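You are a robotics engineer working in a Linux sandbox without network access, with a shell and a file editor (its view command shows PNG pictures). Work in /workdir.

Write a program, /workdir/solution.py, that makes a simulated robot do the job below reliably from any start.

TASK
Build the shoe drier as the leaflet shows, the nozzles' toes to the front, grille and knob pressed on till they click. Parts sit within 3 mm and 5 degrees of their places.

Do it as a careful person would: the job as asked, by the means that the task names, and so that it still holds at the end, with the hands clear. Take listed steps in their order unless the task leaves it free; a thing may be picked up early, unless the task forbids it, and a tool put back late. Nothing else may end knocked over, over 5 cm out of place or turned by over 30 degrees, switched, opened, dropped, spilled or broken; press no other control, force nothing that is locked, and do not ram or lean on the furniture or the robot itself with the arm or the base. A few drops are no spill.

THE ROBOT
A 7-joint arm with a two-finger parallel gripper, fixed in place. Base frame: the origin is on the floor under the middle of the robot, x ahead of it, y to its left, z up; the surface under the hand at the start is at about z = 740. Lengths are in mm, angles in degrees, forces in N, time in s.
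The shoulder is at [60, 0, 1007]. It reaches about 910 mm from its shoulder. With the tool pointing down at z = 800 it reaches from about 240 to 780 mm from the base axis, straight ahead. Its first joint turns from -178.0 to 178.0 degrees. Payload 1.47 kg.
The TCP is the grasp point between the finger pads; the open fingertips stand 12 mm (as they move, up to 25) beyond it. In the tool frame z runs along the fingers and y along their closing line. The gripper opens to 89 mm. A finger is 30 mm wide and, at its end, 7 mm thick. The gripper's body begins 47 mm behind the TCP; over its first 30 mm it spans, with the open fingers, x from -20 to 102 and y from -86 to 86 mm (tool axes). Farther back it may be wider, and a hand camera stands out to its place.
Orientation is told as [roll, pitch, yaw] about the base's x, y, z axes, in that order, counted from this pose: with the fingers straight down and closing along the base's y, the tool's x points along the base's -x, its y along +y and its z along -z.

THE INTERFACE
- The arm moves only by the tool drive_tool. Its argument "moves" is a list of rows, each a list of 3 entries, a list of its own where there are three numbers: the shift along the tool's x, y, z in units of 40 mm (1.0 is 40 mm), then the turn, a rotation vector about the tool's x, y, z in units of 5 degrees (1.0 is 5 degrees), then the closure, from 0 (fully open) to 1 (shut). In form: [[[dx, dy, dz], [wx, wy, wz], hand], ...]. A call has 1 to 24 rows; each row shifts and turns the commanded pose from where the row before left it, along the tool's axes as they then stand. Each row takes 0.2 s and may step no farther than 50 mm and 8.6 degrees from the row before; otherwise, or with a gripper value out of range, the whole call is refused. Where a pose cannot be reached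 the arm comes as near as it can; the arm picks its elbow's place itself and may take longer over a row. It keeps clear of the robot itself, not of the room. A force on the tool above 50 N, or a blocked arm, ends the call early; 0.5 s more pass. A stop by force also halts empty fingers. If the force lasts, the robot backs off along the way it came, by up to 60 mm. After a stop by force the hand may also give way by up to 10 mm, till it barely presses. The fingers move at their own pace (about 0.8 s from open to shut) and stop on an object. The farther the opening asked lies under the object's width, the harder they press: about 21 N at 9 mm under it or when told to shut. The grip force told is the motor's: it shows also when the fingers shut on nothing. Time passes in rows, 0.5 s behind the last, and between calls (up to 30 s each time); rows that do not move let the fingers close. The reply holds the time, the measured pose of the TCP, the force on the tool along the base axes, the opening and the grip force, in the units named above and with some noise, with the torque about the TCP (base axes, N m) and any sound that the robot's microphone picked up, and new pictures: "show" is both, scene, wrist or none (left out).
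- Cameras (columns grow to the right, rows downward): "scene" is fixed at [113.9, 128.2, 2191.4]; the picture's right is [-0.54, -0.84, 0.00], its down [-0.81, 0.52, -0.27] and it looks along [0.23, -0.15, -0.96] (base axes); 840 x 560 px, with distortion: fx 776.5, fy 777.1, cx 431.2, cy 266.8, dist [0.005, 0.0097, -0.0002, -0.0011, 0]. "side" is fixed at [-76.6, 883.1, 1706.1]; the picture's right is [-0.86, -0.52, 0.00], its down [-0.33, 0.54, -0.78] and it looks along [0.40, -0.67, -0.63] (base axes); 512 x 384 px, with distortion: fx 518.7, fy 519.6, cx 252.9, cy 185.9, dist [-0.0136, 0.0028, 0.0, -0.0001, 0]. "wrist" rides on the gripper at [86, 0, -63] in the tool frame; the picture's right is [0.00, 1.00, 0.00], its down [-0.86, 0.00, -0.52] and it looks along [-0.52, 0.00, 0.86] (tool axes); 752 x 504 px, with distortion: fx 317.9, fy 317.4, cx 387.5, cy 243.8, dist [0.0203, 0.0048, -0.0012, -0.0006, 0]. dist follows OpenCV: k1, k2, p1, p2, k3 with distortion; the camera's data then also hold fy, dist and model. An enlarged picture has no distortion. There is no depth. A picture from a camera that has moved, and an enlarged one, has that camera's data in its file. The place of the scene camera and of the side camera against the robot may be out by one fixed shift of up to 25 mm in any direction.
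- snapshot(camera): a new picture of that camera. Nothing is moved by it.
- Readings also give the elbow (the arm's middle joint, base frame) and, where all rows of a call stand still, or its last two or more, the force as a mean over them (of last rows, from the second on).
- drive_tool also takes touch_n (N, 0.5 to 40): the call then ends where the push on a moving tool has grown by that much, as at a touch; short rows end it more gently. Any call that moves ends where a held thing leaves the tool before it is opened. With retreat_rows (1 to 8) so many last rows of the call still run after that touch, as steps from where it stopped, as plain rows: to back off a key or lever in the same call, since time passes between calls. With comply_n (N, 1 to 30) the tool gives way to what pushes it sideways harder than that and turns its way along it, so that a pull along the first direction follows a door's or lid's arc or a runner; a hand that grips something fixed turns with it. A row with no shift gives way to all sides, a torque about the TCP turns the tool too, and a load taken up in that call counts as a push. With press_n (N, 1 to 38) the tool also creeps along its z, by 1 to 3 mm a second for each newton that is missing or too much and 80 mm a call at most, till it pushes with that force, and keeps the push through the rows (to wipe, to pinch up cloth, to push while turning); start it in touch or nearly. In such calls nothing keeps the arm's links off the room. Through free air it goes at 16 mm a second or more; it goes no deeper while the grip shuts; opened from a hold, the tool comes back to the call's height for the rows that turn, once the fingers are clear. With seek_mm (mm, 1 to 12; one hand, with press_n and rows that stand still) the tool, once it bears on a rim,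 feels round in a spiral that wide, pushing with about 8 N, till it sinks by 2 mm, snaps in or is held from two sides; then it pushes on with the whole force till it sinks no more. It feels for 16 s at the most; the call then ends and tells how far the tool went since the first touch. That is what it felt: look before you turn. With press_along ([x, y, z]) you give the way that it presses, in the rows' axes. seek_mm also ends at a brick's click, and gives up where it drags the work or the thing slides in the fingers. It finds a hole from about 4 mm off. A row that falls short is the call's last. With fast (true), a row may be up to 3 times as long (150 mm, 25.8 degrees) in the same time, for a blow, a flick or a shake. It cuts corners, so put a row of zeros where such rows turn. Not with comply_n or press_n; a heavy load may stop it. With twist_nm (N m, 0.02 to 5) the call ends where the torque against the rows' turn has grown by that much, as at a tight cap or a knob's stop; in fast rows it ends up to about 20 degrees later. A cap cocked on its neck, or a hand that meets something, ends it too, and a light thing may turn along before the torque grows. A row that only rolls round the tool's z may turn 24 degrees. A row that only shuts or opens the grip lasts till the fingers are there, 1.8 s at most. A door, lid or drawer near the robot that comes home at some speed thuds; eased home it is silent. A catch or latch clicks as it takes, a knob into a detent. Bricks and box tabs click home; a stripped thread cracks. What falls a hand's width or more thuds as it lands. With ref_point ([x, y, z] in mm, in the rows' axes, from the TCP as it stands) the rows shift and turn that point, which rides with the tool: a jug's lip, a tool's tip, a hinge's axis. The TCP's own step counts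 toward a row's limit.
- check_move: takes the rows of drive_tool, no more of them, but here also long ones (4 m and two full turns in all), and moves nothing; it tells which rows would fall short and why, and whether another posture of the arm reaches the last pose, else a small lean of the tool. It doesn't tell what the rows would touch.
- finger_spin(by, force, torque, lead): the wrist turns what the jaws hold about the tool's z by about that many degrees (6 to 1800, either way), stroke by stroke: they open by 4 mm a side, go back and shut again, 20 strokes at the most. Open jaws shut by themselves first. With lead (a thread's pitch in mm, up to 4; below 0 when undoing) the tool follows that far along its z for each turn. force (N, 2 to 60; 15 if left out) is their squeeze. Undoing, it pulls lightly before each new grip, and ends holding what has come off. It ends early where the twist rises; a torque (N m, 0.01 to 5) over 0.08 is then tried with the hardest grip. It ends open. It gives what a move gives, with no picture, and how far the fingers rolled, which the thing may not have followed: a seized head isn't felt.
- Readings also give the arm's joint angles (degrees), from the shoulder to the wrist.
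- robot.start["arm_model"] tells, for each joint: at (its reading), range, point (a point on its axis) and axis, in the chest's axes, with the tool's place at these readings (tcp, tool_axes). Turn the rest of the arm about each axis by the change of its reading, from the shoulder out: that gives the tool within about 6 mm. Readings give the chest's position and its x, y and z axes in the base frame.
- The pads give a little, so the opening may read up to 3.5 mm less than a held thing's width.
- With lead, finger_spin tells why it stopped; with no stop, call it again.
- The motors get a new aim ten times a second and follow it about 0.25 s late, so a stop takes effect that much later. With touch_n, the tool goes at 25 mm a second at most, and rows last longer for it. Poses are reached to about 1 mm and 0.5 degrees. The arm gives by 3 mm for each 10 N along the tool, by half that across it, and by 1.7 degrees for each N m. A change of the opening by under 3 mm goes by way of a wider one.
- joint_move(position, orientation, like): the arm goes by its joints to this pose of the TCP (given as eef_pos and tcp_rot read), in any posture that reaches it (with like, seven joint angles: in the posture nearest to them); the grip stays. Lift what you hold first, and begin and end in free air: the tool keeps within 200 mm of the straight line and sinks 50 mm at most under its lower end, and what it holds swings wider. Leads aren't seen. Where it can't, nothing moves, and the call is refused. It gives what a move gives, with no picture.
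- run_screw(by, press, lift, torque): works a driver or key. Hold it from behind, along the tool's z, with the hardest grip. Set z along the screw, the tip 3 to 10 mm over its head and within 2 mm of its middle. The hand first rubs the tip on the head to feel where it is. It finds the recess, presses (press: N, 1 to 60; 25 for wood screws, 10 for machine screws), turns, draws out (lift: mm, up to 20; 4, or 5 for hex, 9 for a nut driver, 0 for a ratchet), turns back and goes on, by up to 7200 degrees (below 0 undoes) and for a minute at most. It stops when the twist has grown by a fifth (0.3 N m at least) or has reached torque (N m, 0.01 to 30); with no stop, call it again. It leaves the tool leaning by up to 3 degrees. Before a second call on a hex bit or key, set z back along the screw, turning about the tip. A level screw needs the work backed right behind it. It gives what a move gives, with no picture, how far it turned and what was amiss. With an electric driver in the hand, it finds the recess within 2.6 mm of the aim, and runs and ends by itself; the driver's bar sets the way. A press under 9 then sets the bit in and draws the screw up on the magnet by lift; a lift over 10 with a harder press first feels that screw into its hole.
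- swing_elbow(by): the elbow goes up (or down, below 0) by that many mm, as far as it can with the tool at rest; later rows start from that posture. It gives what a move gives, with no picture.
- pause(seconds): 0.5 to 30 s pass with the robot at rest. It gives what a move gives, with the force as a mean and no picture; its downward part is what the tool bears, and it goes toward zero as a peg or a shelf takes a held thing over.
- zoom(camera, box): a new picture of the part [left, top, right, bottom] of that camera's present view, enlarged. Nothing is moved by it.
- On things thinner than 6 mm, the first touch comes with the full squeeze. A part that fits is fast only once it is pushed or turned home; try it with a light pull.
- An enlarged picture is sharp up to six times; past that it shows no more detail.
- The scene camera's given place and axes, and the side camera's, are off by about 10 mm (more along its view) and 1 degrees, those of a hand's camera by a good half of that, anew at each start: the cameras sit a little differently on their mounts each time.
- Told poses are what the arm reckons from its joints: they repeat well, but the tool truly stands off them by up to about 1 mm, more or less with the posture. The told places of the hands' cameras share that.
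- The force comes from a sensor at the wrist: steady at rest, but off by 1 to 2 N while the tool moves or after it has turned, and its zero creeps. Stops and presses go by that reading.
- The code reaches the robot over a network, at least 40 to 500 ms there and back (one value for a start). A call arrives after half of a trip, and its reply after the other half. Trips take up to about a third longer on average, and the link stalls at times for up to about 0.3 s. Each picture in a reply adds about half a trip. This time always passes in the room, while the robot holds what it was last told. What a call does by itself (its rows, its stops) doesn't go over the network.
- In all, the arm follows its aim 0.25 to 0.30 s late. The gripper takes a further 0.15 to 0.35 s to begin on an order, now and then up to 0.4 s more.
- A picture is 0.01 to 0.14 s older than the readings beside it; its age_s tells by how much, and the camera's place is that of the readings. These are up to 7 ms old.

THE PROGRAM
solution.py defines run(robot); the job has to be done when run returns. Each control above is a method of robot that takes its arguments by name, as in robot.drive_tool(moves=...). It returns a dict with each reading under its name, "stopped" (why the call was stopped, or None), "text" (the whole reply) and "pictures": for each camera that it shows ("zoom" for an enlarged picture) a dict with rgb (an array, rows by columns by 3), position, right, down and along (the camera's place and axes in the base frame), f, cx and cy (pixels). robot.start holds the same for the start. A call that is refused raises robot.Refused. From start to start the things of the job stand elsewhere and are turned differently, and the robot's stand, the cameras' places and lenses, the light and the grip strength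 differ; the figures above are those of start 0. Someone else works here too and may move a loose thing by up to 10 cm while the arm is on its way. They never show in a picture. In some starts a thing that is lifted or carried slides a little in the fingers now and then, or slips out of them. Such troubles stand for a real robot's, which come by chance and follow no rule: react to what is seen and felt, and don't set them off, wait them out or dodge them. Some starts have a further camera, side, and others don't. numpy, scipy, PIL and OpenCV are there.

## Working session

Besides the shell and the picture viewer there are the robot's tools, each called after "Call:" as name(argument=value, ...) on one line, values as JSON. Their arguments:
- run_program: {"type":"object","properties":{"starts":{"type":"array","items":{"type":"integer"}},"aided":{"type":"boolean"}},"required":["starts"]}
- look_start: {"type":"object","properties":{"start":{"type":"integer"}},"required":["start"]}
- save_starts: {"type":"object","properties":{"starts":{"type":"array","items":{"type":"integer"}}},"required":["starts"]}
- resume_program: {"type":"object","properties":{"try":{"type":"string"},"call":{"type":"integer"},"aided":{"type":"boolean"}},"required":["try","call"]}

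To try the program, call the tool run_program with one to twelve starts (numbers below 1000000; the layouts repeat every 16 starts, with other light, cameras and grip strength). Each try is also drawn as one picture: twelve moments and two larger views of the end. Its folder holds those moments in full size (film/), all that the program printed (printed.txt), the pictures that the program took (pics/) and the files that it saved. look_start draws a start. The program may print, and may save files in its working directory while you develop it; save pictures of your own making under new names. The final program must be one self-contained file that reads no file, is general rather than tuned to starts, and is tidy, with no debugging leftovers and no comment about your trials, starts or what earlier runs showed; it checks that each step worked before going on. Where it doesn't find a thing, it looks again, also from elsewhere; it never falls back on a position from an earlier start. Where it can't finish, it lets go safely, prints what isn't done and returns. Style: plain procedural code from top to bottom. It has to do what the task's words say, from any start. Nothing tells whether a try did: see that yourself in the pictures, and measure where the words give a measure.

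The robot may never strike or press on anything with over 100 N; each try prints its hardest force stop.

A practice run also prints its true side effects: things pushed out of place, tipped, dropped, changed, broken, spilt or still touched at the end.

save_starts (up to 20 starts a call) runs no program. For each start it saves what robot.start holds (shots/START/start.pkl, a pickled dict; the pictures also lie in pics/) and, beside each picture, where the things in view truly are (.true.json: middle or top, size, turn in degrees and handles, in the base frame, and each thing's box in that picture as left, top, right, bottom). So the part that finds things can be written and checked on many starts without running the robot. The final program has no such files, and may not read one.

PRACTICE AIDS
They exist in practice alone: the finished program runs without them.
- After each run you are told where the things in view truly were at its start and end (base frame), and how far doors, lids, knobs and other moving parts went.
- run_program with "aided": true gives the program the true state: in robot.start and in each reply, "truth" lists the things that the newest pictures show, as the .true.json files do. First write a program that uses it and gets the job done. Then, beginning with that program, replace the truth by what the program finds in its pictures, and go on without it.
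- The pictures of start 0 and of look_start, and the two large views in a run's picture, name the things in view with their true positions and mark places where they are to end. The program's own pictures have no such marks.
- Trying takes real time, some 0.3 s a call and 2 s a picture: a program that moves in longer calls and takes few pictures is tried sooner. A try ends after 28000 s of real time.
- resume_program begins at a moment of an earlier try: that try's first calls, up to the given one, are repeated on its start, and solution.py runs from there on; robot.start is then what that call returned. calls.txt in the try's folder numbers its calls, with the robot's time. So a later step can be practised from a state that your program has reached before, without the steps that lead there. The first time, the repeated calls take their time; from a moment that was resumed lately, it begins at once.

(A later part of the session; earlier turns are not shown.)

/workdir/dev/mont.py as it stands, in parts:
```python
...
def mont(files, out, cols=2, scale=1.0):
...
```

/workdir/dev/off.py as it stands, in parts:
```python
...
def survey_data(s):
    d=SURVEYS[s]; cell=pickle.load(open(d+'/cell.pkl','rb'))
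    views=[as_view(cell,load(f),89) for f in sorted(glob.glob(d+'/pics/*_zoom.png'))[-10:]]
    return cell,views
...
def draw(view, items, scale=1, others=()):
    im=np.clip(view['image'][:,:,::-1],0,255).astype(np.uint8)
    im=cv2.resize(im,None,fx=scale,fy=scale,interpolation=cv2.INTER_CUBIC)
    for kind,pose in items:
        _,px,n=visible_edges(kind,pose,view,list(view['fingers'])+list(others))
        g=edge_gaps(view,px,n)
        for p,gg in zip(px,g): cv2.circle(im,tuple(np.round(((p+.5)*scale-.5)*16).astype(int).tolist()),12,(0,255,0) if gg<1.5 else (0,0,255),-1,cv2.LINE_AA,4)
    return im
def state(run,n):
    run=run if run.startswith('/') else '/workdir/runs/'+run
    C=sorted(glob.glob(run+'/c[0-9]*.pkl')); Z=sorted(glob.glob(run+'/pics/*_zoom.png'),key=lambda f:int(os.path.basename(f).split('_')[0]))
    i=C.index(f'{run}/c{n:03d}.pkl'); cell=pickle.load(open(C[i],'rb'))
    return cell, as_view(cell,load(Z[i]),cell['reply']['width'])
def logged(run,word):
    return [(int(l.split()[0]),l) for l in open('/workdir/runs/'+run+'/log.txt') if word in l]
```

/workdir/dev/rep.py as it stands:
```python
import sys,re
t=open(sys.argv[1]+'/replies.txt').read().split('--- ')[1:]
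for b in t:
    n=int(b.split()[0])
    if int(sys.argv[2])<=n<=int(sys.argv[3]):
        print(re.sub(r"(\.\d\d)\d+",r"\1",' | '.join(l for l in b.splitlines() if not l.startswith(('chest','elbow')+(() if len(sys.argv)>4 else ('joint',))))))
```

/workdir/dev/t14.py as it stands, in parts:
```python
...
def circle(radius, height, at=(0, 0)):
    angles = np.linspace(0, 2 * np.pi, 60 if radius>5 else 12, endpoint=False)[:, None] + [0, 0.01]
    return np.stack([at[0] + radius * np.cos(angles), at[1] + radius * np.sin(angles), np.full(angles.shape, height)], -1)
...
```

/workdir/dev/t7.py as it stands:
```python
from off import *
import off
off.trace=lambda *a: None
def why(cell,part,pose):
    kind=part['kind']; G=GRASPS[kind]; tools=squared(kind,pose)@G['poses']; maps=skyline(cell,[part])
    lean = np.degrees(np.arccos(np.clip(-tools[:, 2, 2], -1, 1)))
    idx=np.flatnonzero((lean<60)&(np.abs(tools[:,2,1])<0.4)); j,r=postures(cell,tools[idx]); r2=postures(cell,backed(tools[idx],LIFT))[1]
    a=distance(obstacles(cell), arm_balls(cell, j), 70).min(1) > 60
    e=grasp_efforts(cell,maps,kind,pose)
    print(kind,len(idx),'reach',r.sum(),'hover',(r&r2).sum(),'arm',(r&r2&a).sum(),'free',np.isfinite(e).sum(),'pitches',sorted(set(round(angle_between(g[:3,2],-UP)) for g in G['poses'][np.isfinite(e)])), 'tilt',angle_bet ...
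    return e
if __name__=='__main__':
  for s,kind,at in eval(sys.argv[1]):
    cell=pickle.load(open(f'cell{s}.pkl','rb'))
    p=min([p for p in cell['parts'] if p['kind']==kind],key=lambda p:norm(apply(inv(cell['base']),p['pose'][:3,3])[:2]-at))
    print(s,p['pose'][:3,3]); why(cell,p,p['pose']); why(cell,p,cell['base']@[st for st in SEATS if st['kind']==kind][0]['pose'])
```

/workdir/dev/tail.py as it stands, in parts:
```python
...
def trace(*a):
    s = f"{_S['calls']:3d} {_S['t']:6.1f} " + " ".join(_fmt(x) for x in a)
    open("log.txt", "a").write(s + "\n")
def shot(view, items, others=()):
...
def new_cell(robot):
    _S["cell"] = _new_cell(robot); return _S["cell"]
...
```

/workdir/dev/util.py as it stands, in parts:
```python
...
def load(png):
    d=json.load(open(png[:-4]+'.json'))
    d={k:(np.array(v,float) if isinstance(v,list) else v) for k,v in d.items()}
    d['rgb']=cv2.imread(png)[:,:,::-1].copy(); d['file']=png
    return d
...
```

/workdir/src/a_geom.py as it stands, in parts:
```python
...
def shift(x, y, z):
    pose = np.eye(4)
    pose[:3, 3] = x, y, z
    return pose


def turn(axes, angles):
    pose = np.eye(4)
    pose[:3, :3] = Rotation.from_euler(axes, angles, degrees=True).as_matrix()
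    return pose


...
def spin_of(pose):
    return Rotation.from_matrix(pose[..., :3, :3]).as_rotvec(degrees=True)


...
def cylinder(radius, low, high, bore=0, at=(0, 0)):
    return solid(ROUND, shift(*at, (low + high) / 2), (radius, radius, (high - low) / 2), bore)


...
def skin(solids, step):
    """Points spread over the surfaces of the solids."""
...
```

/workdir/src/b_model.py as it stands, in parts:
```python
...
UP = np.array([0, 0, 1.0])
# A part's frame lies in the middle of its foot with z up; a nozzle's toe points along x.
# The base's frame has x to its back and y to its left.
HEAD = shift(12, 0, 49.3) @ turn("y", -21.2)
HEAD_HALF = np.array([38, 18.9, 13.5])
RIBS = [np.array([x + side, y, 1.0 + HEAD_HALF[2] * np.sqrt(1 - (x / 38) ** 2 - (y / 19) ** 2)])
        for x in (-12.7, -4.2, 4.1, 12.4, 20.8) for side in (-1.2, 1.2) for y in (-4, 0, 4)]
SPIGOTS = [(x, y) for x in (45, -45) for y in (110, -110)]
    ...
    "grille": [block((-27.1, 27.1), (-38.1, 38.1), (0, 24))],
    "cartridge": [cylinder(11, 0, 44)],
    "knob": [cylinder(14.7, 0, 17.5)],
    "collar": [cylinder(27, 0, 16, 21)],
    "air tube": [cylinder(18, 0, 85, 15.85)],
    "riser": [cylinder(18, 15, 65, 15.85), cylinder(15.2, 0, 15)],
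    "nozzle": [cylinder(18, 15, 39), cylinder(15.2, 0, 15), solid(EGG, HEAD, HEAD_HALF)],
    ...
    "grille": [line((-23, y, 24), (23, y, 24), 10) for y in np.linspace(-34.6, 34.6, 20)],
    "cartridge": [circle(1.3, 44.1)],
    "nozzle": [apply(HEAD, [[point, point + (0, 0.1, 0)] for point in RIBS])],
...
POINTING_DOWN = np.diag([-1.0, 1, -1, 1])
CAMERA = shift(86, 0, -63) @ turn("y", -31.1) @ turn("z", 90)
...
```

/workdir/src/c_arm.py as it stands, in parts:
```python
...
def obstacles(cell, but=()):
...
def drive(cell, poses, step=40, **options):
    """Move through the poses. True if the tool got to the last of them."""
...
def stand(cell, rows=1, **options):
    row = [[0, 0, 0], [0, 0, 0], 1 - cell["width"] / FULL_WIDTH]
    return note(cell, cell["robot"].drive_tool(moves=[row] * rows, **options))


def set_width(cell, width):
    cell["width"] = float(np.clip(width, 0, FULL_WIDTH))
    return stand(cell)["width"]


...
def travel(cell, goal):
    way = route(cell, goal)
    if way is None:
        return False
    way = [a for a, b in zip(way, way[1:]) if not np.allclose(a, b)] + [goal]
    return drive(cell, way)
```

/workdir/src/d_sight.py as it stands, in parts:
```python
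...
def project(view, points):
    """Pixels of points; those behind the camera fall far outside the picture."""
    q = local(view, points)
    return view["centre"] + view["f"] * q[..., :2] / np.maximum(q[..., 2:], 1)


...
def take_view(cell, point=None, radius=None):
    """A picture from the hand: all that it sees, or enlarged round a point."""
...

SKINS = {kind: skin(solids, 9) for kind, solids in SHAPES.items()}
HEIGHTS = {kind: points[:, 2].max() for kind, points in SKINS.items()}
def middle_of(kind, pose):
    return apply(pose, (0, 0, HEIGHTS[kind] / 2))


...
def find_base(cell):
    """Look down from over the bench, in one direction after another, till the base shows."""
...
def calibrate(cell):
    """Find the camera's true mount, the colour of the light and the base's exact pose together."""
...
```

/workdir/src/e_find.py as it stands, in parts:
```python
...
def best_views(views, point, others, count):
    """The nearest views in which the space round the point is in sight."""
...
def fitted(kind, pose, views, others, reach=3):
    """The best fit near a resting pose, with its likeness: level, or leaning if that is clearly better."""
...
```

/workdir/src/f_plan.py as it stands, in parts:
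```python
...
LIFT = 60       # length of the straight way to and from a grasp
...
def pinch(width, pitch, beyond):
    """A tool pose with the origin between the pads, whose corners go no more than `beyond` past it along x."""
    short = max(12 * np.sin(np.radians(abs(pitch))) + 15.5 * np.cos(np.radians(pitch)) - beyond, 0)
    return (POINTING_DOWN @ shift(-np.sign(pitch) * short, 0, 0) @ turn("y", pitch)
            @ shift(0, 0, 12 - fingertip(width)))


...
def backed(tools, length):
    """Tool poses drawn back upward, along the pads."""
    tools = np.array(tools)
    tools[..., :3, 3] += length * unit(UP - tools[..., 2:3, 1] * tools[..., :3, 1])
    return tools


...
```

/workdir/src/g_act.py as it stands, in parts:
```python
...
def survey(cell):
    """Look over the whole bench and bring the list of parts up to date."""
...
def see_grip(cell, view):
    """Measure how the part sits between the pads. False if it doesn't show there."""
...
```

```bash
cd /workdir && python dev/rep.py runs/008_start24 60 74 | cut -c1-520; python dev/rep.py runs/008_start24 124 130 | cut -c1-520; python dev/rep.py runs/008_start24 379 384 | cut -c1-520; cat runs/008_start24/pics/$(ls runs/008_start24/pics | grep zoom.json | head -1)
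```

```text
60 drive_tool rows=10 {'touch_n': 6} | time: 119.8 | eef_pos: [386.3, 130.6, 781.4] | tcp_rot: [0.1, -0.2, -89.8] | force: [0.5, 0.2, -0.4] | torque: [-0.04, 0.07, 0.0] | width: 66.0 | gripper_force: 0.0
61 drive_tool rows=1 {} | time: 121.2 | eef_pos: [386.4, 130.6, 781.7] | tcp_rot: [0.1, -0.2, -89.8] | force: [0.5, 0.0, 0.5] | mean force: [0.43, 0.02, 0.14] | torque: [-0.01, 0.05, -0.01] | width: 54.8 | gripper_force: 24.1
62 drive_tool rows=2 {} | time: 122.3 | eef_pos: [386.4, 130.6, 781.7] | tcp_rot: [0.1, -0.2, -89.8] | force: [0.7, 0.0, 0.7] | mean force: [0.68, -0.03, 0.58] | torque: [0.0, 0.05, 0.0] | width: 54.8 | gripper_force: 24.0
63 drive_tool rows=7 {} | time: 124.4 | eef_pos: [386.0, 131.3, 841.6] | tcp_rot: [0.1, -0.2, -89.8] | force: [-0.2, 0.1, -0.7] | torque: [-0.03, -0.02, -0.01] | width: 54.8 | gripper_force: 24.0
64 zoom rows=0 {'camera': 'wrist', 'box': [0, 0, 752, 504]} | 1.01 times; it has an f, cx and cy of its own
65 drive_tool rows=24 {} | time: 130.4 | eef_pos: [570.2, 64.6, 891.5] | tcp_rot: [-0.2, 0.1, 111.5] | force: [0.2, -0.2, -0.7] | torque: [0.02, 0.03, -0.01] | width: 54.8 | gripper_force: 23.8
66 drive_tool rows=5 {} | time: 132.1 | eef_pos: [592.1, 49.4, 879.6] | tcp_rot: [-0.1, 0.1, 89.9] | force: [0.0, 0.1, -0.4] | torque: [-0.04, -0.01, -0.01] | width: 54.8 | gripper_force: 23.6
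67 zoom rows=0 {'camera': 'wrist', 'box': [0, 0, 752, 504]} | 1.01 times; it has an f, cx and cy of its own
68 drive_tool rows=7 {'touch_n': 8} | time: 134.7 | eef_pos: [593.1, 49.6, 847.8] | tcp_rot: [-0.1, 0.2, 89.9] | force: [0.2, 0.1, -0.3] | torque: [-0.02, 0.03, 0.0] | width: 54.8 | gripper_force: 24.4
69 drive_tool rows=15 {'touch_n': 6} | time: 138.5 | eef_pos: [594.1, 49.9, 826.8] | tcp_rot: [0.0, -0.1, 90.0] | force: [0.2, -0.4, 0.5] | torque: [0.15, 0.06, 0.01] | width: 54.8 | gripper_force: 23.7 | heard: snap | stopped in row 15: the force on the tool changed by as much as was asked; the commanded pose now lies on the row's line, as far along as the tool got
70 drive_tool rows=10 {'press_n': 30, 'press_along': [0.00, -0.0, 0.99]} | time: 141.2 | eef_pos: [594.3, 50.2, 818.2] | tcp_rot: [-0.2, 0.3, 90.0] | force: [-11.7, -1.3, 26.4] | mean force: [-10.31, -1.25, 22.83] | torque: [-0.01, 0.35, -0.04] | width: 54.8 | gripper_force: 23.5
71 drive_tool rows=1 {} | time: 142.9 | eef_pos: [595.1, 50.0, 817.6] | tcp_rot: [-0.2, 0.3, 90.0] | force: [-0.3, 0.0, -0.2] | mean force: [-0.49, -0.18, 0.55] | torque: [0.0, -0.05, 0.01] | width: 66.0 | gripper_force: 0.1
72 drive_tool rows=6 {} | time: 144.7 | eef_pos: [593.1, 49.3, 863.9] | tcp_rot: [0.1, -0.1, 90.0] | force: [0.0, 0.1, 0.0] | torque: [-0.01, 0.0, -0.01] | width: 66.0 | gripper_force: 0.0
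73 zoom rows=0 {'camera': 'wrist', 'box': [145, 108, 627, 431]} | 1.56 times; it has an f, cx and cy of its own
74 drive_tool rows=1 {} | time: 147.4 | eef_pos: [593.0, 49.3, 863.7] | tcp_rot: [0.1, -0.1, 90.0] | force: [-0.1, 0.1, 0.0] | mean force: [-0.09, 0.02, 0.0] | torque: [-0.01, 0.0, 0.0] | width: 88.8 | gripper_force: 0.1
124 zoom rows=0 {'camera': 'wrist', 'box': [0, 0, 752, 504]} | 1.01 times; it has an f, cx and cy of its own
125 drive_tool rows=7 {'touch_n': 8} | time: 246.9 | eef_pos: [504.8, 49.3, 839.2] | tcp_rot: [0.4, 1.8, -89.2] | force: [0.0, 0.4, -0.2] | torque: [-0.05, 0.01, 0.0] | width: 30.0 | gripper_force: 24.1
126 drive_tool rows=12 {'touch_n': 6} | time: 250.1 | eef_pos: [506.1, 49.4, 823.1] | tcp_rot: [0.3, 1.6, -89.2] | force: [-0.8, -0.1, 0.8] | torque: [-0.09, -0.05, 0.0] | width: 30.0 | gripper_force: 23.6 | heard: snap | stopped in row 12: the force on the tool changed by as much as was asked; the commanded pose now lies on the row's line, as far along as the tool got
127 drive_tool rows=10 {'press_n': 30, 'press_along': [-0.02, -0.00, 0.99]} | time: 252.8 | eef_pos: [506.3, 49.7, 820.5] | tcp_rot: [0.0, 1.7, -89.3] | force: [-17.0, -2.8, 31.1] | mean force: [-14.37, -2.37, 25.9] | torque: [-0.1, 0.41, 0.0] | width: 30.0 | gripper_force: 23.2
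128 drive_tool rows=1 {} | time: 255.3 | eef_pos: [506.7, 49.6, 821.0] | tcp_rot: [0.0, 1.7, -89.3] | force: [-0.1, 0.0, 0.0] | mean force: [-0.26, -0.29, 0.64] | torque: [0.0, -0.02, 0.0] | width: 41.2 | gripper_force: 0.0 | heard: pop
129 drive_tool rows=5 {} | time: 256.9 | eef_pos: [506.3, 50.2, 866.6] | tcp_rot: [0.2, 1.7, -89.4] | force: [0.0, -0.1, -0.1] | torque: [0.01, 0.0, 0.0] | width: 41.2 | gripper_force: 0.1
130 zoom rows=0 {'camera': 'wrist', 'box': [151, 109, 617, 421]} | 1.62 times; it has an f, cx and cy of its own
379 zoom rows=0 {'camera': 'wrist', 'box': [0, 0, 752, 504]} | 1.01 times; it has an f, cx and cy of its own
380 drive_tool rows=7 {'touch_n': 8} | time: 697.9 | eef_pos: [594.0, -60.5, 993.8] | tcp_rot: [-0.1, 3.1, 180.0] | force: [0.2, 0.2, -0.2] | torque: [-0.03, 0.03, 0.0] | width: 36.3 | gripper_force: 22.8
381 drive_tool rows=14 {'touch_n': 6} | time: 701.3 | eef_pos: [593.9, -60.5, 976.1] | tcp_rot: [0.2, 2.8, 179.5] | force: [-1.1, 0.1, 5.3] | torque: [0.0, 0.05, 0.02] | width: 36.3 | gripper_force: 22.5
382 drive_tool rows=1 {} | time: 703.4 | eef_pos: [593.6, -60.4, 976.0] | tcp_rot: [0.2, 2.7, 179.5] | force: [0.2, 0.1, 0.0] | mean force: [0.01, 0.0, 0.29] | torque: [-0.01, 0.03, 0.0] | width: 50.5 | gripper_force: 0.1
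383 drive_tool rows=5 {} | time: 705.1 | eef_pos: [593.5, -60.6, 1032.5] | tcp_rot: [0.2, 2.7, 179.5] | force: [-0.1, -0.2, 0.0] | torque: [0.03, -0.01, 0.0] | width: 50.5 | gripper_force: 0.0
384 zoom rows=0 {'camera': 'wrist', 'box': [166, 99, 604, 392]} | 1.72 times; it has an f, cx and cy of its own
{"position": [403.2, 297.2, 1224.2], "right": [0.5955, -0.8033, 0.0024], "down": [-0.799, -0.592, 0.1061], "along": [-0.0839, -0.0651, -0.9944], "f": 321.5, "cx": 385.6, "cy": 243.0, "age_s": 0.025}
```

```bash
cd /workdir && python - <<'E'
import re
p='src/b_model.py'; s=open(p).read()
s=s.replace('''HEAD = shift(12, 0, 49.3) @ turn("y", -21.2)
HEAD_HALF = np.array([38, 18.9, 13.5])
RIBS = [np.array([x + side, y, 1.0 + HEAD_HALF[2] * np.sqrt(1 - (x / 38) ** 2 - (y / 19) ** 2)])
        for x in (-12.7, -4.2, 4.1, 12.4, 20.8) for side in (-1.2, 1.2) for y in (-4, 0, 4)]''','''HEAD = shift(11.7, 0, 49.5) @ turn("y", -22)
HEAD_HALF = np.array([38.1, 18.9, 13.5])
RIBS = [np.array([x + side, y, HEAD_HALF[2] * np.sqrt(1 - ((x + side) / 38) ** 2 - (y / 19) ** 2)])
        for x in (-12.5, -4.5, 3.5, 12.1, 21.2) for side in (-1.1, 1.1) for y in (-4, 0, 4)]''')
s=s.replace('[cylinder(11, 0, 44)]','[cylinder(10.9, 2, 43.7)]').replace('[cylinder(14.7, 0, 17.5)]','[cylinder(15.2, 0.5, 17)]')
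s=s.replace('cylinder(15.2, 0, 15)','cylinder(15.25, 3, 15)').replace('circle(1.3, 44.1)','circle(1.2, 43.8)')
s=s.replace("# The base's frame has x to its back and y to its left.","# Chamfers on the feet are left out. The base's frame has x to its back and y to its left.")
open(p,'w').write(s)
p='src/d_sight.py'; s=open(p).read()
s=s.replace("SKINS = {kind: skin(solids, 9) for","SKINS = {kind: np.vstack([skin(solids, 9), (0, 0, 0)]) for")
open(p,'w').write(s)
E
cd dev && cat > t15.py <<'E'
import off
from off import *
off.trace=lambda *a: print(*[np.round(x,2) if isinstance(x,list) else x for x in a]); off.shot=lambda *a:''
for run in sys.argv[1:]:
    for n,l in logged(run,' grip '):
        cell,view=state(run,n); cell['tool']=view['told']@inv(CAMERA)
        if 'closed' in ''.join(l for m,l in logged(run,'closed') if n-3<m<n): g=cell['grip']
        cell['grip']=g
        see_grip(cell,view)
E
(OMP_NUM_THREADS=1 python t15.py 008_start24 > a.txt 2>&1 &  OMP_NUM_THREADS=1 python t15.py 008_start25 > b.txt 2>&1; wait); paste a.txt b.txt | sed 's/grip //g'
python - <<'E'
from off import *
o=[]
for f in glob.glob('/workdir/shots/*/start.pkl'):
    s=pickle.load(open(f,'rb')); p=s['pictures']['wrist']; T=shift(*s['eef_pos'])@turn('xyz',s['tcp_rot'])@POINTING_DOWN
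    M=shift(*p['position']); M[:3,:3]=np.transpose([p['right'],p['down'],p['along']]); D=inv(T@CAMERA)@M; o.append([*D[:3,3],*spin_of(D),p['f']])
print(np.min(o,0),np.max(o,0)); print(s.keys())
E
```

```text
filter [0.88 0.84 0.79] [-2.02 -0.71  1.98] [ 0.22 -0.76  0.11] 	filter [0.97 0.92 0.88] [-0.44  1.12 -0.43] [-0.24 -1.56 -0.04] 
filter [0.87 0.9  0.85] [-0.92 -0.67  2.15] [ 0.6   1.77 -0.11] 	filter [0.86 0.8  0.81] [-0.46  1.14 -0.43] [ 0.33 -1.59  0.35] 
grille [0.96 0.93 0.88] [-0.22 -0.54  0.48] [-0.21 -0.28 -0.11] 	grille [0.82 0.7  0.63] [-1.33  0.83  1.36] [-0.17 -0.21  0.06] 
grille [0.88 0.85 0.8 ] [-0.19 -0.6   0.4 ] [-0.01 -0.13 -0.04] 	grille [0.83 0.72 0.72] [-0.67  1.3   0.54] [-0.57  0.36  0.32] 
cartridge [0.9  0.85 0.82] [-1.12 -0.36  0.29] [-0.18  1.07 -0.65] 	cartridge [0.66 0.62 0.58] [-0.49  0.98  1.21] [-0.33  2.21 -0.74] 
cartridge [0.81 0.82 0.77] [-0.88 -0.44 -0.34] [-0.06 -0.04  0.36] 	cartridge [0.82 0.71 0.67] [-0.88  1.15  1.45] [-0.44  1.81 -0.47] 
cartridge [0.82 0.78 0.73] [-0.6   0.11  2.09] [-0.96  2.65  0.54] 	cartridge [0.83 0.8  0.71] [-0.74  1.17  2.11] [-0.57  2.75 -0.86] 
cartridge [0.8  0.78 0.73] [-0.35 -0.25  1.54] [-0.7   1.47 -0.44] 	cartridge [0.73 0.68 0.3 ] [-0.43  0.92  1.19] [-0.05  1.99 -1.61] 
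knob [0.88 0.82 0.78] [-0.87 -0.62  0.88] [-0.41 -0.85 -0.46] 	knob [0.82 0.8  0.5 ] [-2.    1.06  0.56] [-0.25 -1.23  0.43] 
knob [0.82 0.79 0.73] [-1.67 -0.42  2.07] [-0.68 -0.76 -0.49] 	knob [0.79 0.72 0.51] [-2.76  0.93  1.83] [-0.16 -0.54 -0.66] 
collar [0.95 0.92 0.86] [-0.02 -0.65  0.39] [ 0.54 -0.39  0.34] 	collar [0.92 0.89 0.82] [-1.12  0.9   0.48] [ 0.43 -0.72 -0.32] 
collar [0.95 0.91 0.86] [ 0.05 -0.63  0.33] [ 0.35 -0.52  0.32] 	collar [0.88 0.84 0.71] [-0.85  1.02  0.28] [ 0.26 -0.64 -0.75] 
collar [0.89 0.87 0.81] [-0.79 -0.5   0.71] [ 0.12 -0.36 -0.67] 	collar [0.81 0.77 0.74] [-0.97  1.07  0.31] [-0.06 -0.13 -0.6 ] 
collar [0.85 0.84 0.79] [-0.75 -0.5   0.68] [ 0.1  -0.55 -0.45] 	collar [0.88 0.85 0.8 ] [-1.02  1.09  0.38] [-0.34 -0.37  0.02] 
collar [0.89 0.85 0.81] [-0.61 -0.54  0.54] [ 0.05 -0.26 -0.33] 	collar [0.89 0.84 0.78] [-0.89  0.96  0.72] [ 0.26 -0.71  0.43] 
collar [0.89 0.86 0.81] [-0.58 -0.54  0.57] [-0.39 -0.45 -0.38] 	collar [0.94 0.91 0.84] [-0.87  0.91  0.69] [ 0.05 -0.43  0.62] 
collar [0.98 0.95 0.89] [-0.29 -0.53  0.69] [-0.14 -0.42  0.21] 	collar [0.97 0.92 0.9 ] [-1.03  1.18  0.86] [-0.51 -0.74 -0.1 ] 
collar [0.93 0.89 0.85] [-0.43 -0.5   0.8 ] [-0.25 -0.43  0.13] 	collar [0.84 0.79 0.75] [-0.39  1.29  0.37] [-1.02  0.02  0.27] 
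air tube [0.81 0.76 0.72] [-0.14  0.28  0.49] [-0.84  0.07 -0.18] 	air tube [0.75 0.64 0.58] [-1.23  1.38 -0.01] [-0.27  0.09 -0.14] 
air tube [0.88 0.83 0.78] [0.08 0.22 0.36] [-0.82  0.12  0.02] 	air tube [0.79 0.74 0.69] [-1.58  1.16 -0.11] [-0.13 -0.17  0.51] 
air tube [0.86 0.82 0.78] [ 0.05 -0.54  0.06] [0.01 0.1  0.18] 	air tube [0.87 0.83 0.67] [-1.43  0.61  0.44] [0.42 0.17 0.01] 
air tube [0.87 0.83 0.79] [ 0.11 -0.67 -0.06] [0.12 0.08 0.65] 	air tube [0.79 0.62 0.57] [-1.15  0.51  0.3 ] [ 0.57  0.25 -0.34] 
air tube [0.87 0.83 0.78] [ 0.1  -0.1   0.37] [-0.42  0.1  -0.28] 	air tube [0.72 0.69 0.54] [-1.05  0.91  0.4 ] [0.22 0.21 0.36] 
air tube [0.92 0.87 0.82] [ 0.41 -0.08  0.09] [-0.47  0.1  -0.31] 	air tube [0.79 0.76 0.68] [-1.03  0.88  0.44] [0.21 0.26 0.34] 
air tube [0.92 0.87 0.83] [0.33 0.26 0.19] [-0.78  0.01  0.32] 	air tube [0.81 0.79 0.74] [-1.76  1.41 -1.01] [-0.34 -0.57  0.28] 
air tube [0.82 0.8  0.75] [ 0.67 -0.07 -0.08] [-0.56  0.05 -0.32] 	air tube [0.84 0.79 0.74] [-1.18  1.24 -1.39] [-0.2  -0.44  0.12] 
riser [0.87 0.83 0.77] [ 0.05 -0.12  0.29] [-0.66  0.   -0.14] 	riser [0.88 0.85 0.8 ] [-1.55  0.22  0.43] [ 1.   -0.62  0.23] 
riser [0.89 0.87 0.82] [ 0.54 -0.22 -0.05] [-0.63  0.11 -0.49] 	riser [0.82 0.79 0.58] [-0.73  0.35 -0.21] [ 0.85 -0.51  0.21] 
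riser [0.85 0.81 0.76] [ 0.46 -0.48 -0.02] [-0.25  0.05 -0.08] 	riser [0.86 0.77 0.74] [-1.22  1.42  0.34] [-0.57  0.1  -0.14] 
riser [0.9  0.86 0.81] [ 0.5  -0.12 -0.17] [-0.6  -0.   -0.72] 	riser [0.79 0.75 0.7 ] [-0.93  1.26  0.25] [-0.39  0.24  0.43] 
nozzle [0.97 0.91 0.87] [-0.42 -0.69  0.08] [ 0.21 -0.58 -0.08] 	nozzle [0.87 0.85 0.77] [-0.35  0.38 -0.87] [0.65 0.7  0.28] 
nozzle [0.87 0.85 0.79] [-0.4  -0.61  0.61] [ 0.29  0.22 -0.15] 	nozzle [0.86 0.84 0.77] [-13.29   0.41   0.04] [  0.46 -15.03   0.29] 
nozzle [0.93 0.9  0.85] [-0.27 -0.9   0.68] [ 0.63  0.13 -0.2 ] 	nozzle [0.86 0.82 0.78] [-1.83  0.97  0.8 ] [-0.47  0.17 -0.65] 
nozzle [0.85 0.81 0.78] [ 0.21 -0.96  0.3 ] [0.52 0.16 0.05] 	nozzle [0.84 0.79 0.71] [-1.32  1.19  0.47] [-0.43  0.31 -0.19] 
nozzle [0.91 0.87 0.83] [-0.45 -0.33  0.72] [0.05 0.25 0.27] 	nozzle [0.79 0.75 0.69] [-1.92  0.91  0.25] [-0.09 -0.27 -0.09] 
nozzle [0.85 0.83 0.76] [-0.09 -0.37  0.45] [-0.07  0.12  0.38] 	nozzle [0.83 0.8  0.73] [-1.44  1.1   0.31] [-0.12  0.3  -0.21] 
nozzle [0.96 0.92 0.85] [-0.96 -0.95  0.77] [ 0.72  0.29 -0.25] 	nozzle [0.9  0.84 0.8 ] [-2.02  0.35  0.43] [ 0.41 -0.04 -0.52] 
nozzle [0.91 0.88 0.83] [-0.49 -0.82  0.38] [ 0.32  0.16 -0.09] 	nozzle [0.88 0.86 0.81] [-1.85  0.39  0.58] [ 0.46  0.21 -0.64] 
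[ -0.8   -0.62  -0.72  -0.18  -0.14  -0.11 317.9 ] [  0.8    0.74   0.29   0.17   0.14   0.1  317.9 ]
dict_keys(['stopped', 'text', 'time', 'eef_pos', 'tcp_rot', 'force', 'torque', 'width', 'gripper_force', 'joint angles', 'elbow', 'chest position', 'chest axes', 'pictures', 'arm_model'])
```

```bash
cd /workdir && sed -i 's/cylinder(15.2, 0.5, 17)/cylinder(15, 0.3, 17.2)/' src/b_model.py && grep -v " fit \|review" runs/008_start25/log.txt | grep "SOUND\|pressed\|nozzle\|lowered" | tail -42 | cut -c1-140 | tail -30; grep "SOUND" runs/008_start25/log.txt; cat > solution.py <<'E'
def run(robot):
    def go(tag, dz, w, n=1, **k):
        r = robot.drive_tool(moves=[[[0,0,dz/40/n],[0,0,0],1-w/89]]*n, **k)
        print(tag, r['eef_pos'], r['force'], r['width'], r.get('heard'), (r['stopped'] or '')[:40], [l for l in r['text'].splitlines() if 'heard' in l])
        return r
    r=go('rest',0,17,3); print(r.keys())
    go('pull2',-4,17,8,touch_n=2)
    go('rest',0,17,3)
    go('open',0,41)
    go('close',0,17); go('rest',0,17,3)
    for i in range(8): go('pull',-0.8,17,2)
    go('down',10,17,10,touch_n=2)
    go('open',0,41)
    go('up',-35,41,3)
    go('shut',0,0)
    go('press',30,0,20,touch_n=4)
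    go('press',6,0,6,touch_n=10)
    go('press',8,0,8,touch_n=20)
    go('up',-30,0,3,show='wrist')
E
```

```text
219  477.0 lowered [-0.05 -0.47 -0.85] [-0.30 -0.70 1.90]
237  512.2 lowered [ 0.36 -0.55 -0.65] [-1.10 0.50 4.20]
255  548.1 lowered [ 0.13  0.58 -0.32] [-1.00 0.20 2.50]
273  582.2 lowered [ 0.06 -0.37 -0.54] [-1.20 0.80 3.90]
291  616.5 lowered [0.07 0.42 0.67] [-2.30 0.00 4.60]
309  648.2 lowered [-0.34 -0.21 -0.44] [-0.20 0.00 2.40]
312  651.4 PLAN 15 nozzle [ 526.52 -226.22  749.07] 0.07 0.00 False
317  660.6 hover nozzle 0.89 [-0.11 -0.24  0.  ] 0.00 s076.jpg
323  669.7 grip nozzle [0.85 0.80 0.74] [-2.08  0.65 -0.08] [-0.18 -2.15 -0.49] s077.jpg
325  674.7 grip nozzle [0.67 0.79 0.75] [-11.65   0.08   0.54] [  0.37 -14.62  -0.3 ] s078.jpg
327  680.9 lowered [ 0.52 -0.22  4.28] [-0.50 -0.30 0.40]
331  698.7 left nozzle 1.00 [-0.29 -0.87 -0.  ] 0.00 s080.jpg
331  698.7 PLAN 16 nozzle [ 411.47 -222.68  750.64] 0.12 0.00 False
336  709.1 hover nozzle 1.00 [ 1.41 -3.37  0.  ] 0.00 s081.jpg
342  718.5 grip nozzle [0.84 0.78 0.71] [-2.87  0.62  1.4 ] [ 0.11 -2.71  0.07] s082.jpg
344  721.7 grip nozzle [0.76 0.76 0.71] [-0.06 -0.03  0.4 ] [-0.33  0.18 -0.19] s083.jpg
346  728.2 lowered [ 0.8  -1.26 -1.52] [-1.00 0.30 3.20]
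349  731.6 left nozzle 0.90 [ 2.3  -1.13 -0.  ] 0.00 s085.jpg
349  731.6 PLAN 17 nozzle [ 527.55 -334.84  750.64] 0.12 0.00 False
354  740.9 hover nozzle 0.93 [ 0.71 -1.13 -0.  ] 0.00 s086.jpg
360  750.2 grip nozzle [0.66 0.65 0.53] [-3.67  1.09  1.07] [-0.24 -3.12 -0.53] s087.jpg
362  755.5 grip nozzle [0.77 0.77 0.72] [ 0.82 -0.   -0.09] [-0.11  0.71 -0.11] s088.jpg
364  762.3 lowered [-0.35  0.02 -1.02] [-0.70 -0.50 2.60]
367  765.6 left nozzle 0.89 [ 1.01 -0.44 -0.  ] 0.00 s090.jpg
367  765.6 PLAN 18 nozzle [ 412.85 -334.3   750.64] 0.16 0.00 False
372  776.4 hover nozzle 1.00 [ 0.25 -1.97 -0.  ] 0.00 s091.jpg
378  785.7 grip nozzle [0.80 0.79 0.74] [-3.79  0.5   1.28] [ 0.05 -3.25 -0.43] s092.jpg
380  789.8 grip nozzle [0.86 0.85 0.79] [ 0.46 -0.17 -0.04] [ 0.64  0.76 -0.35] s093.jpg
382  796.1 lowered [ 0.64 -0.52 -1.65] [-0.50 -0.10 2.10]
385  799.3 left nozzle 0.84 [-0.54 -0.3  -2.3 ] 1.40 s095.jpg
 71  168.9 SOUND [heard: snap]
 73  174.1 SOUND [heard: pop]
128  298.5 SOUND [heard: snap]
130  303.7 SOUND [heard: pop]
```

Call:
resume_program(try="008_start24", call=126)

```text
start 24: the program ran to its end; ended at 284 s after 22 calls; force stops 0; side effects: none; picture: runs/010_start24/film.png
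truly, at the start (base frame, mm): drip collar middle [397.0, 494.0, 748.0], turned 75.0 degrees; air tube middle [470.0, 414.0, 792.0], turned 1.0 degrees; nozzle middle [400.0, -175.0, 784.0], turned -90.0 degrees; drip collar middle [370.0, 381.0, 758.0], turned -57.0 degrees; air tube middle [634.0, 251.0, 792.0], turned -83.0 degrees; nozzle middle [400.0, -285.0, 784.0], turned -90.0 degrees; drip collar middle [499.0, 499.0, 748.0], turned 61.0 degrees; air tube middle [652.0, 375.0, 792.0], turned 158.0 degrees; riser tube middle [516.0, -341.0, 782.0], turned -154.0 degrees; nozzle middle [515.0, -175.0, 784.0], turned -90.0 degrees; drip collar middle [612.0, 492.0, 748.0], turned -118.0 degrees; air tube middle [657.0, 305.0, 792.0], turned 85.0 degrees; riser tube middle [624.0, -272.0, 782.0], turned 9.0 degrees; nozzle middle [515.0, -285.0, 784.0], turned -90.0 degrees; charcoal cartridge middle [338.0, -235.0, 772.0], turned -91.0 degrees; charcoal cartridge middle [429.0, -118.0, 772.0], turned 34.0 degrees
truly, at the end (base frame, mm): drip collar middle [397.0, 494.0, 748.0], turned 75.0 degrees; air tube middle [470.0, 414.0, 792.0], turned 1.0 degrees; nozzle middle [400.0, -175.0, 784.0], turned -90.0 degrees; drip collar middle [370.0, 381.0, 758.0], turned -57.0 degrees; air tube middle [634.0, 251.0, 792.0], turned -83.0 degrees; nozzle middle [400.0, -285.0, 784.0], turned -90.0 degrees; drip collar middle [499.0, 499.0, 748.0], turned 61.0 degrees; air tube middle [652.0, 375.0, 792.0], turned 158.0 degrees; riser tube middle [516.0, -341.0, 782.0], turned -154.0 degrees; nozzle middle [515.0, -175.0, 784.0], turned -90.0 degrees; drip collar middle [612.0, 492.0, 748.0], turned -118.0 degrees; air tube middle [657.0, 305.0, 792.0], turned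 85.0 degrees; riser tube middle [624.0, -272.0, 782.0], turned 9.0 degrees; nozzle middle [515.0, -285.0, 784.0], turned -90.0 degrees; charcoal cartridge middle [516.0, 97.0, 817.0], turned -1.0 degrees; charcoal cartridge middle [517.0, 5.0, 817.0], turned -11.0 degrees
rest [506.1, 49.0, 823.2] [-2.5, -1.3, 0.9] 30.0 None  []
dict_keys(['stopped', 'text', 'time', 'eef_pos', 'tcp_rot', 'force', 'mean force', 'torque', 'width', 'gripper_force', 'joint angles', 'elbow', "joints allow a turn about the tool's z of", 'chest position', 'chest axes', 'pictures'])
pull2 [506.1, 49.0, 823.3] [-0.8, -0.5, -0.5] 30.0 None stopped in row 3: the force on the tool  []
rest [506.2, 49.0, 823.3] [-2.5, -1.2, 0.6] 30.0 None  []
open [507.0, 49.6, 823.2] [0.1, 0.0, 0.1] 41.2 None  []
close [506.2, 49.5, 822.9] [-2.6, -0.1, 0.4] 30.0 None  []
rest [506.2, 49.5, 822.9] [-2.6, 0.0, 0.4] 30.0 None  []
pull [506.2, 49.6, 822.9] [-0.9, -1.1, -1.6] 30.0 None  []
pull [506.3, 49.6, 823.0] [-1.1, -1.9, -4.8] 30.0 None  []
pull [506.5, 50.0, 827.2] [-3.4, -1.4, -1.3] 30.0 pop  ['heard: pop']
pull [506.8, 50.0, 827.8] [-3.6, -1.4, -1.4] 30.0 None  []
pull [506.6, 50.0, 828.5] [-3.6, -1.3, -1.4] 30.0 None  []
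pull [506.6, 49.9, 829.2] [-3.6, -1.4, -1.3] 30.0 None  []
pull [506.6, 50.0, 830.0] [-3.5, -1.3, -1.5] 30.0 None  []
pull [506.6, 50.0, 831.0] [-3.7, -1.4, -1.3] 30.0 None  []
down [506.7, 50.1, 832.0] [-4.2, -2.0, -1.1] 30.0 None stopped in row 3: the force on the tool  []
open [506.9, 50.1, 830.5] [0.0, -0.3, 0.0] 41.2 None  []
up [506.1, 48.6, 865.2] [-0.1, -0.1, 0.0] 41.2 None  []
shut [506.1, 48.6, 865.2] [0.2, -0.2, 0.1] 0.0 None  []
press [506.2, 49.6, 838.4] [-0.8, 0.0, 0.7] 0.0 snap stopped in row 20: the force on the tool ['heard: snap']
press [506.5, 49.5, 838.4] [-0.1, -0.2, 0.9] 0.0 None stopped in row 6: the force on the tool  []
press [507.0, 49.5, 838.3] [-7.1, -1.8, 16.7] 0.0 None  []
up [505.9, 49.0, 860.5] [-0.1, 0.0, -0.2] 0.0 None  []
```

```bash
cd /workdir && cat > dev/x2.py <<'E'

def _run(robot):
    cell = new_cell(robot)
    if not (find_base(cell) and calibrate(cell)):
        return
    survey(cell)
    part = min([p for p in cell["parts"] if p["kind"] == "nozzle"], key=lambda p: p["pose"][0, 3] + p["pose"][1, 3])
    for x, z, pitch in ((5, 26, 0), (-9, 20, 0), (-12, 20, 0), (-8, 18, 30), (-13, 18, 30), (-10, 18, 45)):
        height = z + 12 * np.cos(np.radians(pitch)) + 15.5 * np.sin(np.radians(abs(pitch)))
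        grasp = shift(x, 0, height) @ pinch(36, -pitch, 30)
        if grasp[0, 2] < -0.01: grasp = shift(x, 0, height) @ pinch(36, pitch, 30)
        if pitch: grasp = grasp @ turn("z", 180)
        cell["width"] = 50
        if not travel(cell, backed(part["pose"] @ grasp, LIFT)): trace("no way"); continue
        view = take_view(cell, middle_of("nozzle", part["pose"]), 75)
        score, part["pose"] = fitted("nozzle", part["pose"], [view], obstacles(cell, [part]), 2)
        goal = part["pose"] @ grasp
        drive(cell, [goal], step=5, touch_n=6)
        set_width(cell, 20); stand(cell, 2)
        trace("TEST", x, z, pitch, score, cell["reply"]["width"])
        drive(cell, [shift(0, 0, 10) @ goal], step=3)
        out = []
        for d in (0, 2, 4, 6, 0, -2, -4, -6, 0):
            drive(cell, [shift(*(d * part["pose"][:3, 0] + 10 * UP)) @ goal], step=1)
            r = stand(cell, 2)
            out.append([(cell["tool"] - goal)[:3, 3] @ part["pose"][:3, 0], np.dot(r["mean force"], part["pose"][:3, 0])])
        trace("  ", out, cell["reply"]["width"], shot(take_view(cell), []))
        drive(cell, [goal], step=2, touch_n=5)
        set_width(cell, 50)
        drive(cell, [backed(goal, LIFT)], step=15)
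E
cat src/[a-x]_*.py dev/tail.py dev/x2.py > solution.py
```

```text
(no output)
```

Call:
run_program(starts=[24])

```text
start 24: the program ran to its end; ended at 306 s after 204 calls; force stops 0; side effects: none; picture: runs/011_start24/film.png
truly, at the start (base frame, mm): drip collar middle [397.0, 494.0, 748.0], turned 75.0 degrees; air tube middle [470.0, 414.0, 792.0], turned 1.0 degrees; nozzle middle [400.0, -175.0, 784.0], turned -90.0 degrees; drip collar middle [370.0, 381.0, 758.0], turned -57.0 degrees; air tube middle [634.0, 251.0, 792.0], turned -83.0 degrees; nozzle middle [400.0, -285.0, 784.0], turned -90.0 degrees; drip collar middle [499.0, 499.0, 748.0], turned 61.0 degrees; air tube middle [652.0, 375.0, 792.0], turned 158.0 degrees; riser tube middle [516.0, -341.0, 782.0], turned -154.0 degrees; nozzle middle [515.0, -175.0, 784.0], turned -90.0 degrees; drip collar middle [612.0, 492.0, 748.0], turned -118.0 degrees; air tube middle [657.0, 305.0, 792.0], turned 85.0 degrees; riser tube middle [624.0, -272.0, 782.0], turned 9.0 degrees; nozzle middle [515.0, -285.0, 784.0], turned -90.0 degrees; charcoal cartridge middle [338.0, -235.0, 772.0], turned -91.0 degrees; charcoal cartridge middle [429.0, -118.0, 772.0], turned 34.0 degrees
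truly, at the end (base frame, mm): drip collar middle [397.0, 494.0, 748.0], turned 75.0 degrees; air tube middle [470.0, 414.0, 792.0], turned 1.0 degrees; nozzle middle [400.0, -175.0, 784.0], turned -90.0 degrees; drip collar middle [370.0, 381.0, 758.0], turned -57.0 degrees; air tube middle [634.0, 251.0, 792.0], turned -83.0 degrees; nozzle middle [400.0, -285.0, 784.0], turned -91.0 degrees; drip collar middle [499.0, 499.0, 748.0], turned 61.0 degrees; air tube middle [652.0, 375.0, 792.0], turned 158.0 degrees; riser tube middle [516.0, -341.0, 782.0], turned -154.0 degrees; nozzle middle [515.0, -175.0, 784.0], turned -90.0 degrees; drip collar middle [612.0, 492.0, 748.0], turned -118.0 degrees; air tube middle [657.0, 305.0, 792.0], turned 85.0 degrees; riser tube middle [624.0, -272.0, 782.0], turned 9.0 degrees; nozzle middle [515.0, -285.0, 784.0], turned -90.0 degrees; charcoal cartridge middle [338.0, -235.0, 772.0], turned -91.0 degrees; charcoal cartridge middle [429.0, -118.0, 772.0], turned 34.0 degrees
```

```bash
cd /workdir && grep -v " fit " runs/011_start24/log.txt
```

```text
 35   54.5 SURVEY 10 {}
 40   84.1 TEST 5 26 0 0.95 36.30
 60  107.7    [[-0.60 0.08] [0.80 -2.26] [4.70 -2.50] [5.50 -2.66] [2.30 2.46] [-2.00 3.17] [-4.10 3.73] [-6.40 3.61] [-2.30 -2.61]] 36.30 s001.jpg
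 68  120.5 TEST -9 20 0 0.92 35.60
 88  145.7    [[0.17 -2.27] [0.17 -3.70] [2.47 -5.70] [4.97 -6.86] [3.67 -1.97] [2.27 3.81] [-2.53 5.78] [-6.03 6.01] [-4.62 -0.71]] 35.30 s002.jpg
 96  159.0 TEST -12 20 0 0.93 34.60
116  183.9    [[-0.62 0.96] [0.58 -3.66] [1.19 -7.22] [3.19 -10.82] [2.39 -5.41] [1.38 -1.52] [0.28 4.39] [-1.01 11.41] [-0.31 8.43]] 34.60 s003.jpg
125  201.3 TEST -8 18 30 0.83 34.60
145  224.9    [[-0.13 -0.10] [1.38 -0.50] [2.67 -3.17] [4.27 -4.44] [3.68 -0.90] [-0.13 3.24] [-5.93 2.11] [-5.83 0.80] [-0.72 -1.99]] 34.60 s004.jpg
153  237.8 TEST -13 18 30 0.81 33.30
173  263.5    [[-0.28 -2.18] [0.10 -3.59] [2.40 -6.91] [4.81 -7.04] [3.61 -3.16] [2.23 2.32] [-1.80 5.59] [-5.39 6.03] [-4.09 1.00]] 32.70 s005.jpg
181  276.8 TEST -10 18 45 0.85 34.30
201  301.0    [[0.53 -0.39] [0.95 -1.11] [2.85 -3.13] [4.55 -4.84] [3.34 -0.68] [0.33 2.68] [-4.37 2.11] [-6.37 2.17] [-3.26 -2.69]] 34.30 s006.jpg
204  305.5 END cpu 30.20
```

```bash
cd /workdir/dev && cat t11.py t6.py t4.py; python - <<'E'
from off import *
cell,views=survey_data(2); c=pickle.load(open('cell2.pkl','rb'))
p=[p for p in c['parts'] if p['kind']=='nozzle' and p['pose'][2,2]<.5][0]
print(p['pose']); 
vs=best_views(views,middle_of('nozzle',p['pose']),[],2); ims=[]
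for v in vs:
    im=draw(v,[(q['kind'],q['pose']) for q in [p]],3); x,y=(project(v,middle_of('nozzle',p['pose']))*3).astype(int); ims.append(im[max(y-400,0):y+400,max(x-400,0):x+400])
mont(ims,'o1.png',2)
E
```

```text
from t7 import *
def get(s,kind,at):
    cell=pickle.load(open(f'cell{s}.pkl','rb'))
    return cell,min([p for p in cell['parts'] if p['kind']==kind],key=lambda p:norm(apply(inv(cell['base']),p['pose'][:3,3])[:2]-at))
for a in [(2,'filter',(112,289)),(2,'nozzle',(-59,-215)),(15,'air tube',(116,501))]:
    cell,p=get(*a); print(a); print(p['pose']); kind=p['kind']
    G=GRASPS[kind]; tools=squared(kind,p['pose'])@G['poses']
    lean = np.degrees(np.arccos(np.clip(-tools[:, 2, 2], -1, 1)))
    idx=np.flatnonzero((lean<60)&(np.abs(tools[:,2,1])<0.4))
    if not len(idx): print('none'); continue
    j,r=postures(cell,tools[idx]); obs=obstacles(cell,[p])
    e=grasp_efforts(cell,skyline(cell,[p]),kind,p['pose'])
    for i,jj in list(zip(idx[r],j[r]))[:16]:
        w=G['widths'][i]; P=apply(tools[i],skin(finger_solids(w)+finger_solids(w+12)+body_solids(),5))
        d=[distance([b],P).min() for b in obs]; k=np.argsort(d)[:2]
        print(i,w,round(angle_between(G['poses'][i][:3,2],-UP)),round(lean[i]),jj.round(),[(round(d[q],1),apply(inv(cell['bench']),obs[q]['pose'][:3,3]).round()) for q in k],round(distance(obs,arm_balls(cell,jj)).min()),e[i])
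from off import *
import off
off.trace=lambda *a: None
for s in map(int,sys.argv[1:]):
    cell=pickle.load(open(f'cell{s}.pkl','rb')); t0=time.time(); out=[]
    for st in SEATS:
      for it in range(6):
        goal=cell['base']@st['pose']; P=[p for p in cell['parts'] if p['kind']==st['kind'] and p['place'] is None]
        best=best_plan(cell,P,goal)
        if best is None: out.append('FAIL'+st['kind']); P[0].update(pose=goal,place=st); break
        k=best['part']['kind']; g=GRASPS[k]['poses'][best['grasp']]
        out.append(f"{k[:3]}:{best['cost']:.1f}"+(f"/p{angle_between(g[:3,2],-UP):.0f}" if g[2,2]>-.999 else ''))
        if best['station'] is None: best['part'].update(pose=goal,place=st); break
        best['part'].update(pose=best['station']); out[-1]='>'+out[-1]+str(apply(inv(cell['base']),best['station'][:3,3]).round())
    print(s,round(time.time()-t0),' '.join(out))
from off import *
import off
LOG=[]
off.trace=lambda *a: LOG.append(a)
for s in map(int,sys.argv[1:]):
    cell,views=survey_data(s); LOG.clear()
    t=time.time(); find_leaflet(cell,views); print('leaflet',cell['leaflet'][:2,3],heading(cell['leaflet'][:3,0]).round(),round(time.time()-t,1),end=' '); find_parts(cell,views); print('layout',s,'time',round(time.time()-t,1),'missing',{k:missing(cell,k) for k in KIT if missing(cell,k)})
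    for k in KIT:
        L=[a for a in LOG if a[1]==k]
        print('  ',k,[float(a[3]) for a in L if a[4]],'rej',[float(a[3]) for a in L if not a[4] and not a[5]][:2],end=';')
    print()
    for t in truth(s):
        k=NAMES[t['name']]; c=np.array(t['centre'])
        P=[p for p in cell['parts'] if p['kind']==k]
        d=[apply(p['pose'],(12*(k=='nozzle'),0,HEIGHTS[k]/2))-c for p in P]
        i=np.argmin(norm(d,axis=1)); tl=angle_between(P[i]['pose'][:3,2],UP)
        if norm(d[i])>3.5 or abs(tl-t.get('tilt',0))>3: print('   OFF',k,c,d[i],round(tl),t.get('tilt'))
    pickle.dump(cell,open(f'/workdir/dev/cell{s}.pkl','wb'))
[[  -0.94   -0.19   -0.27  593.39]
 [   0.26    0.07   -0.96 -114.27]
 [   0.2    -0.98   -0.02  767.11]
 [   0.      0.      0.      1.  ]]
```

View /workdir/dev/o1.png

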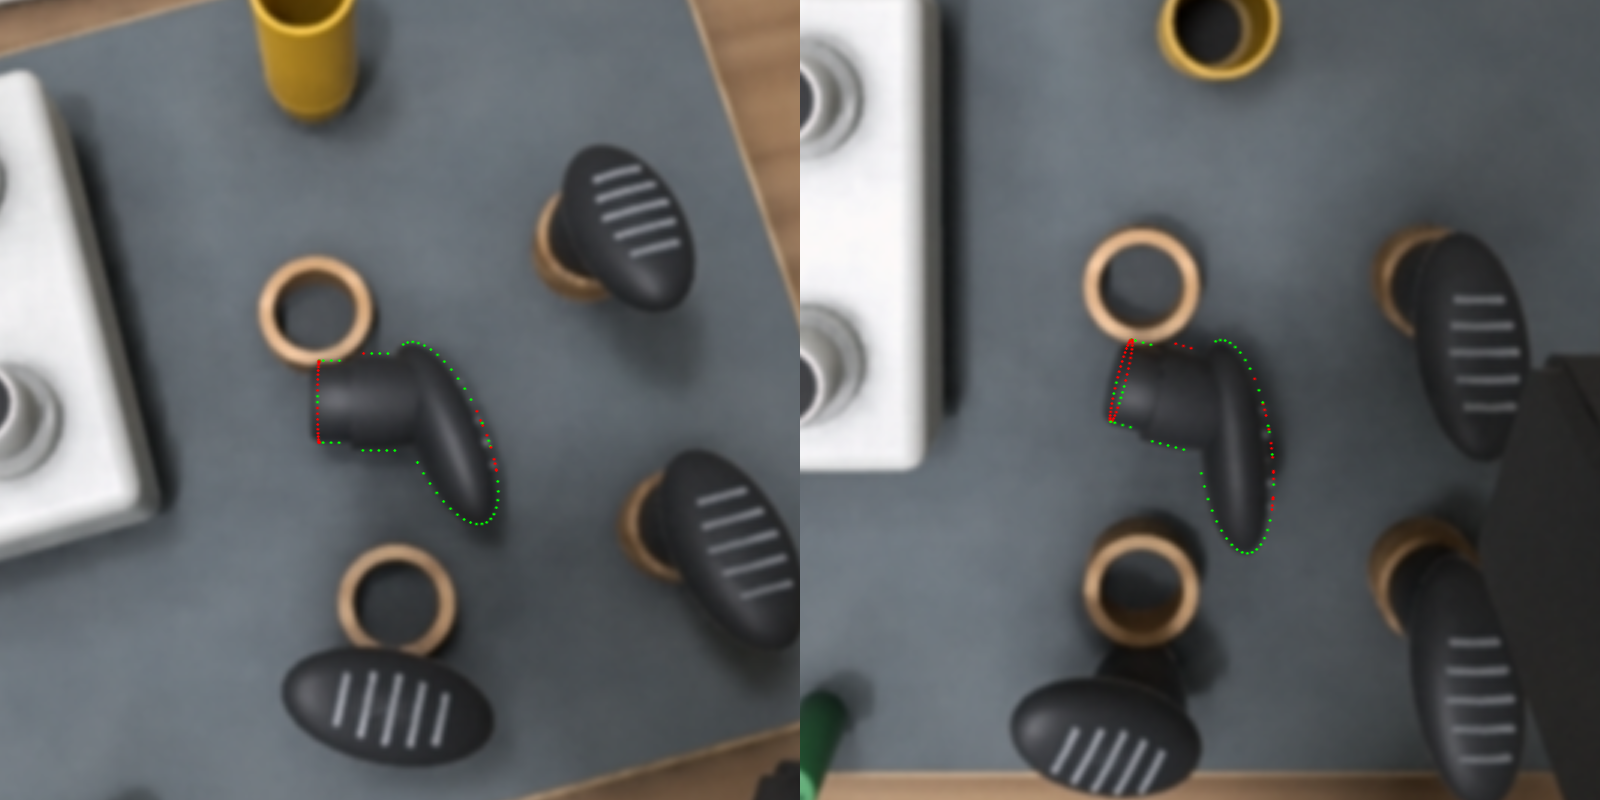

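```bash
cd /workdir && cat > solution.py <<'E'
def run(robot):
    def go(tag, d, w, n=1, **k):
        r = robot.drive_tool(moves=[[[x/40/n for x in d],[0,0,0],1-w/89]]*n, **k)
        print(tag, r['eef_pos'], r['force'], r['width'], r.get('heard'), (r['stopped'] or '')[:40])
        return r
    go('open',(0,0,0),41)
    go('up',(0,0,-60),41,3)
    go('shut',(0,0,0),0)
    r=go('front',(0,-70,0),0,4)
    if r['eef_pos'][0]>450: return
    go('down',(0,0,90),0,12,touch_n=4,show='scene')
    go('push',(0,40,0),0,20,touch_n=14)
    go('back',(0,-20,0),0,4,show='scene')
E
```

```text
(no output)
```

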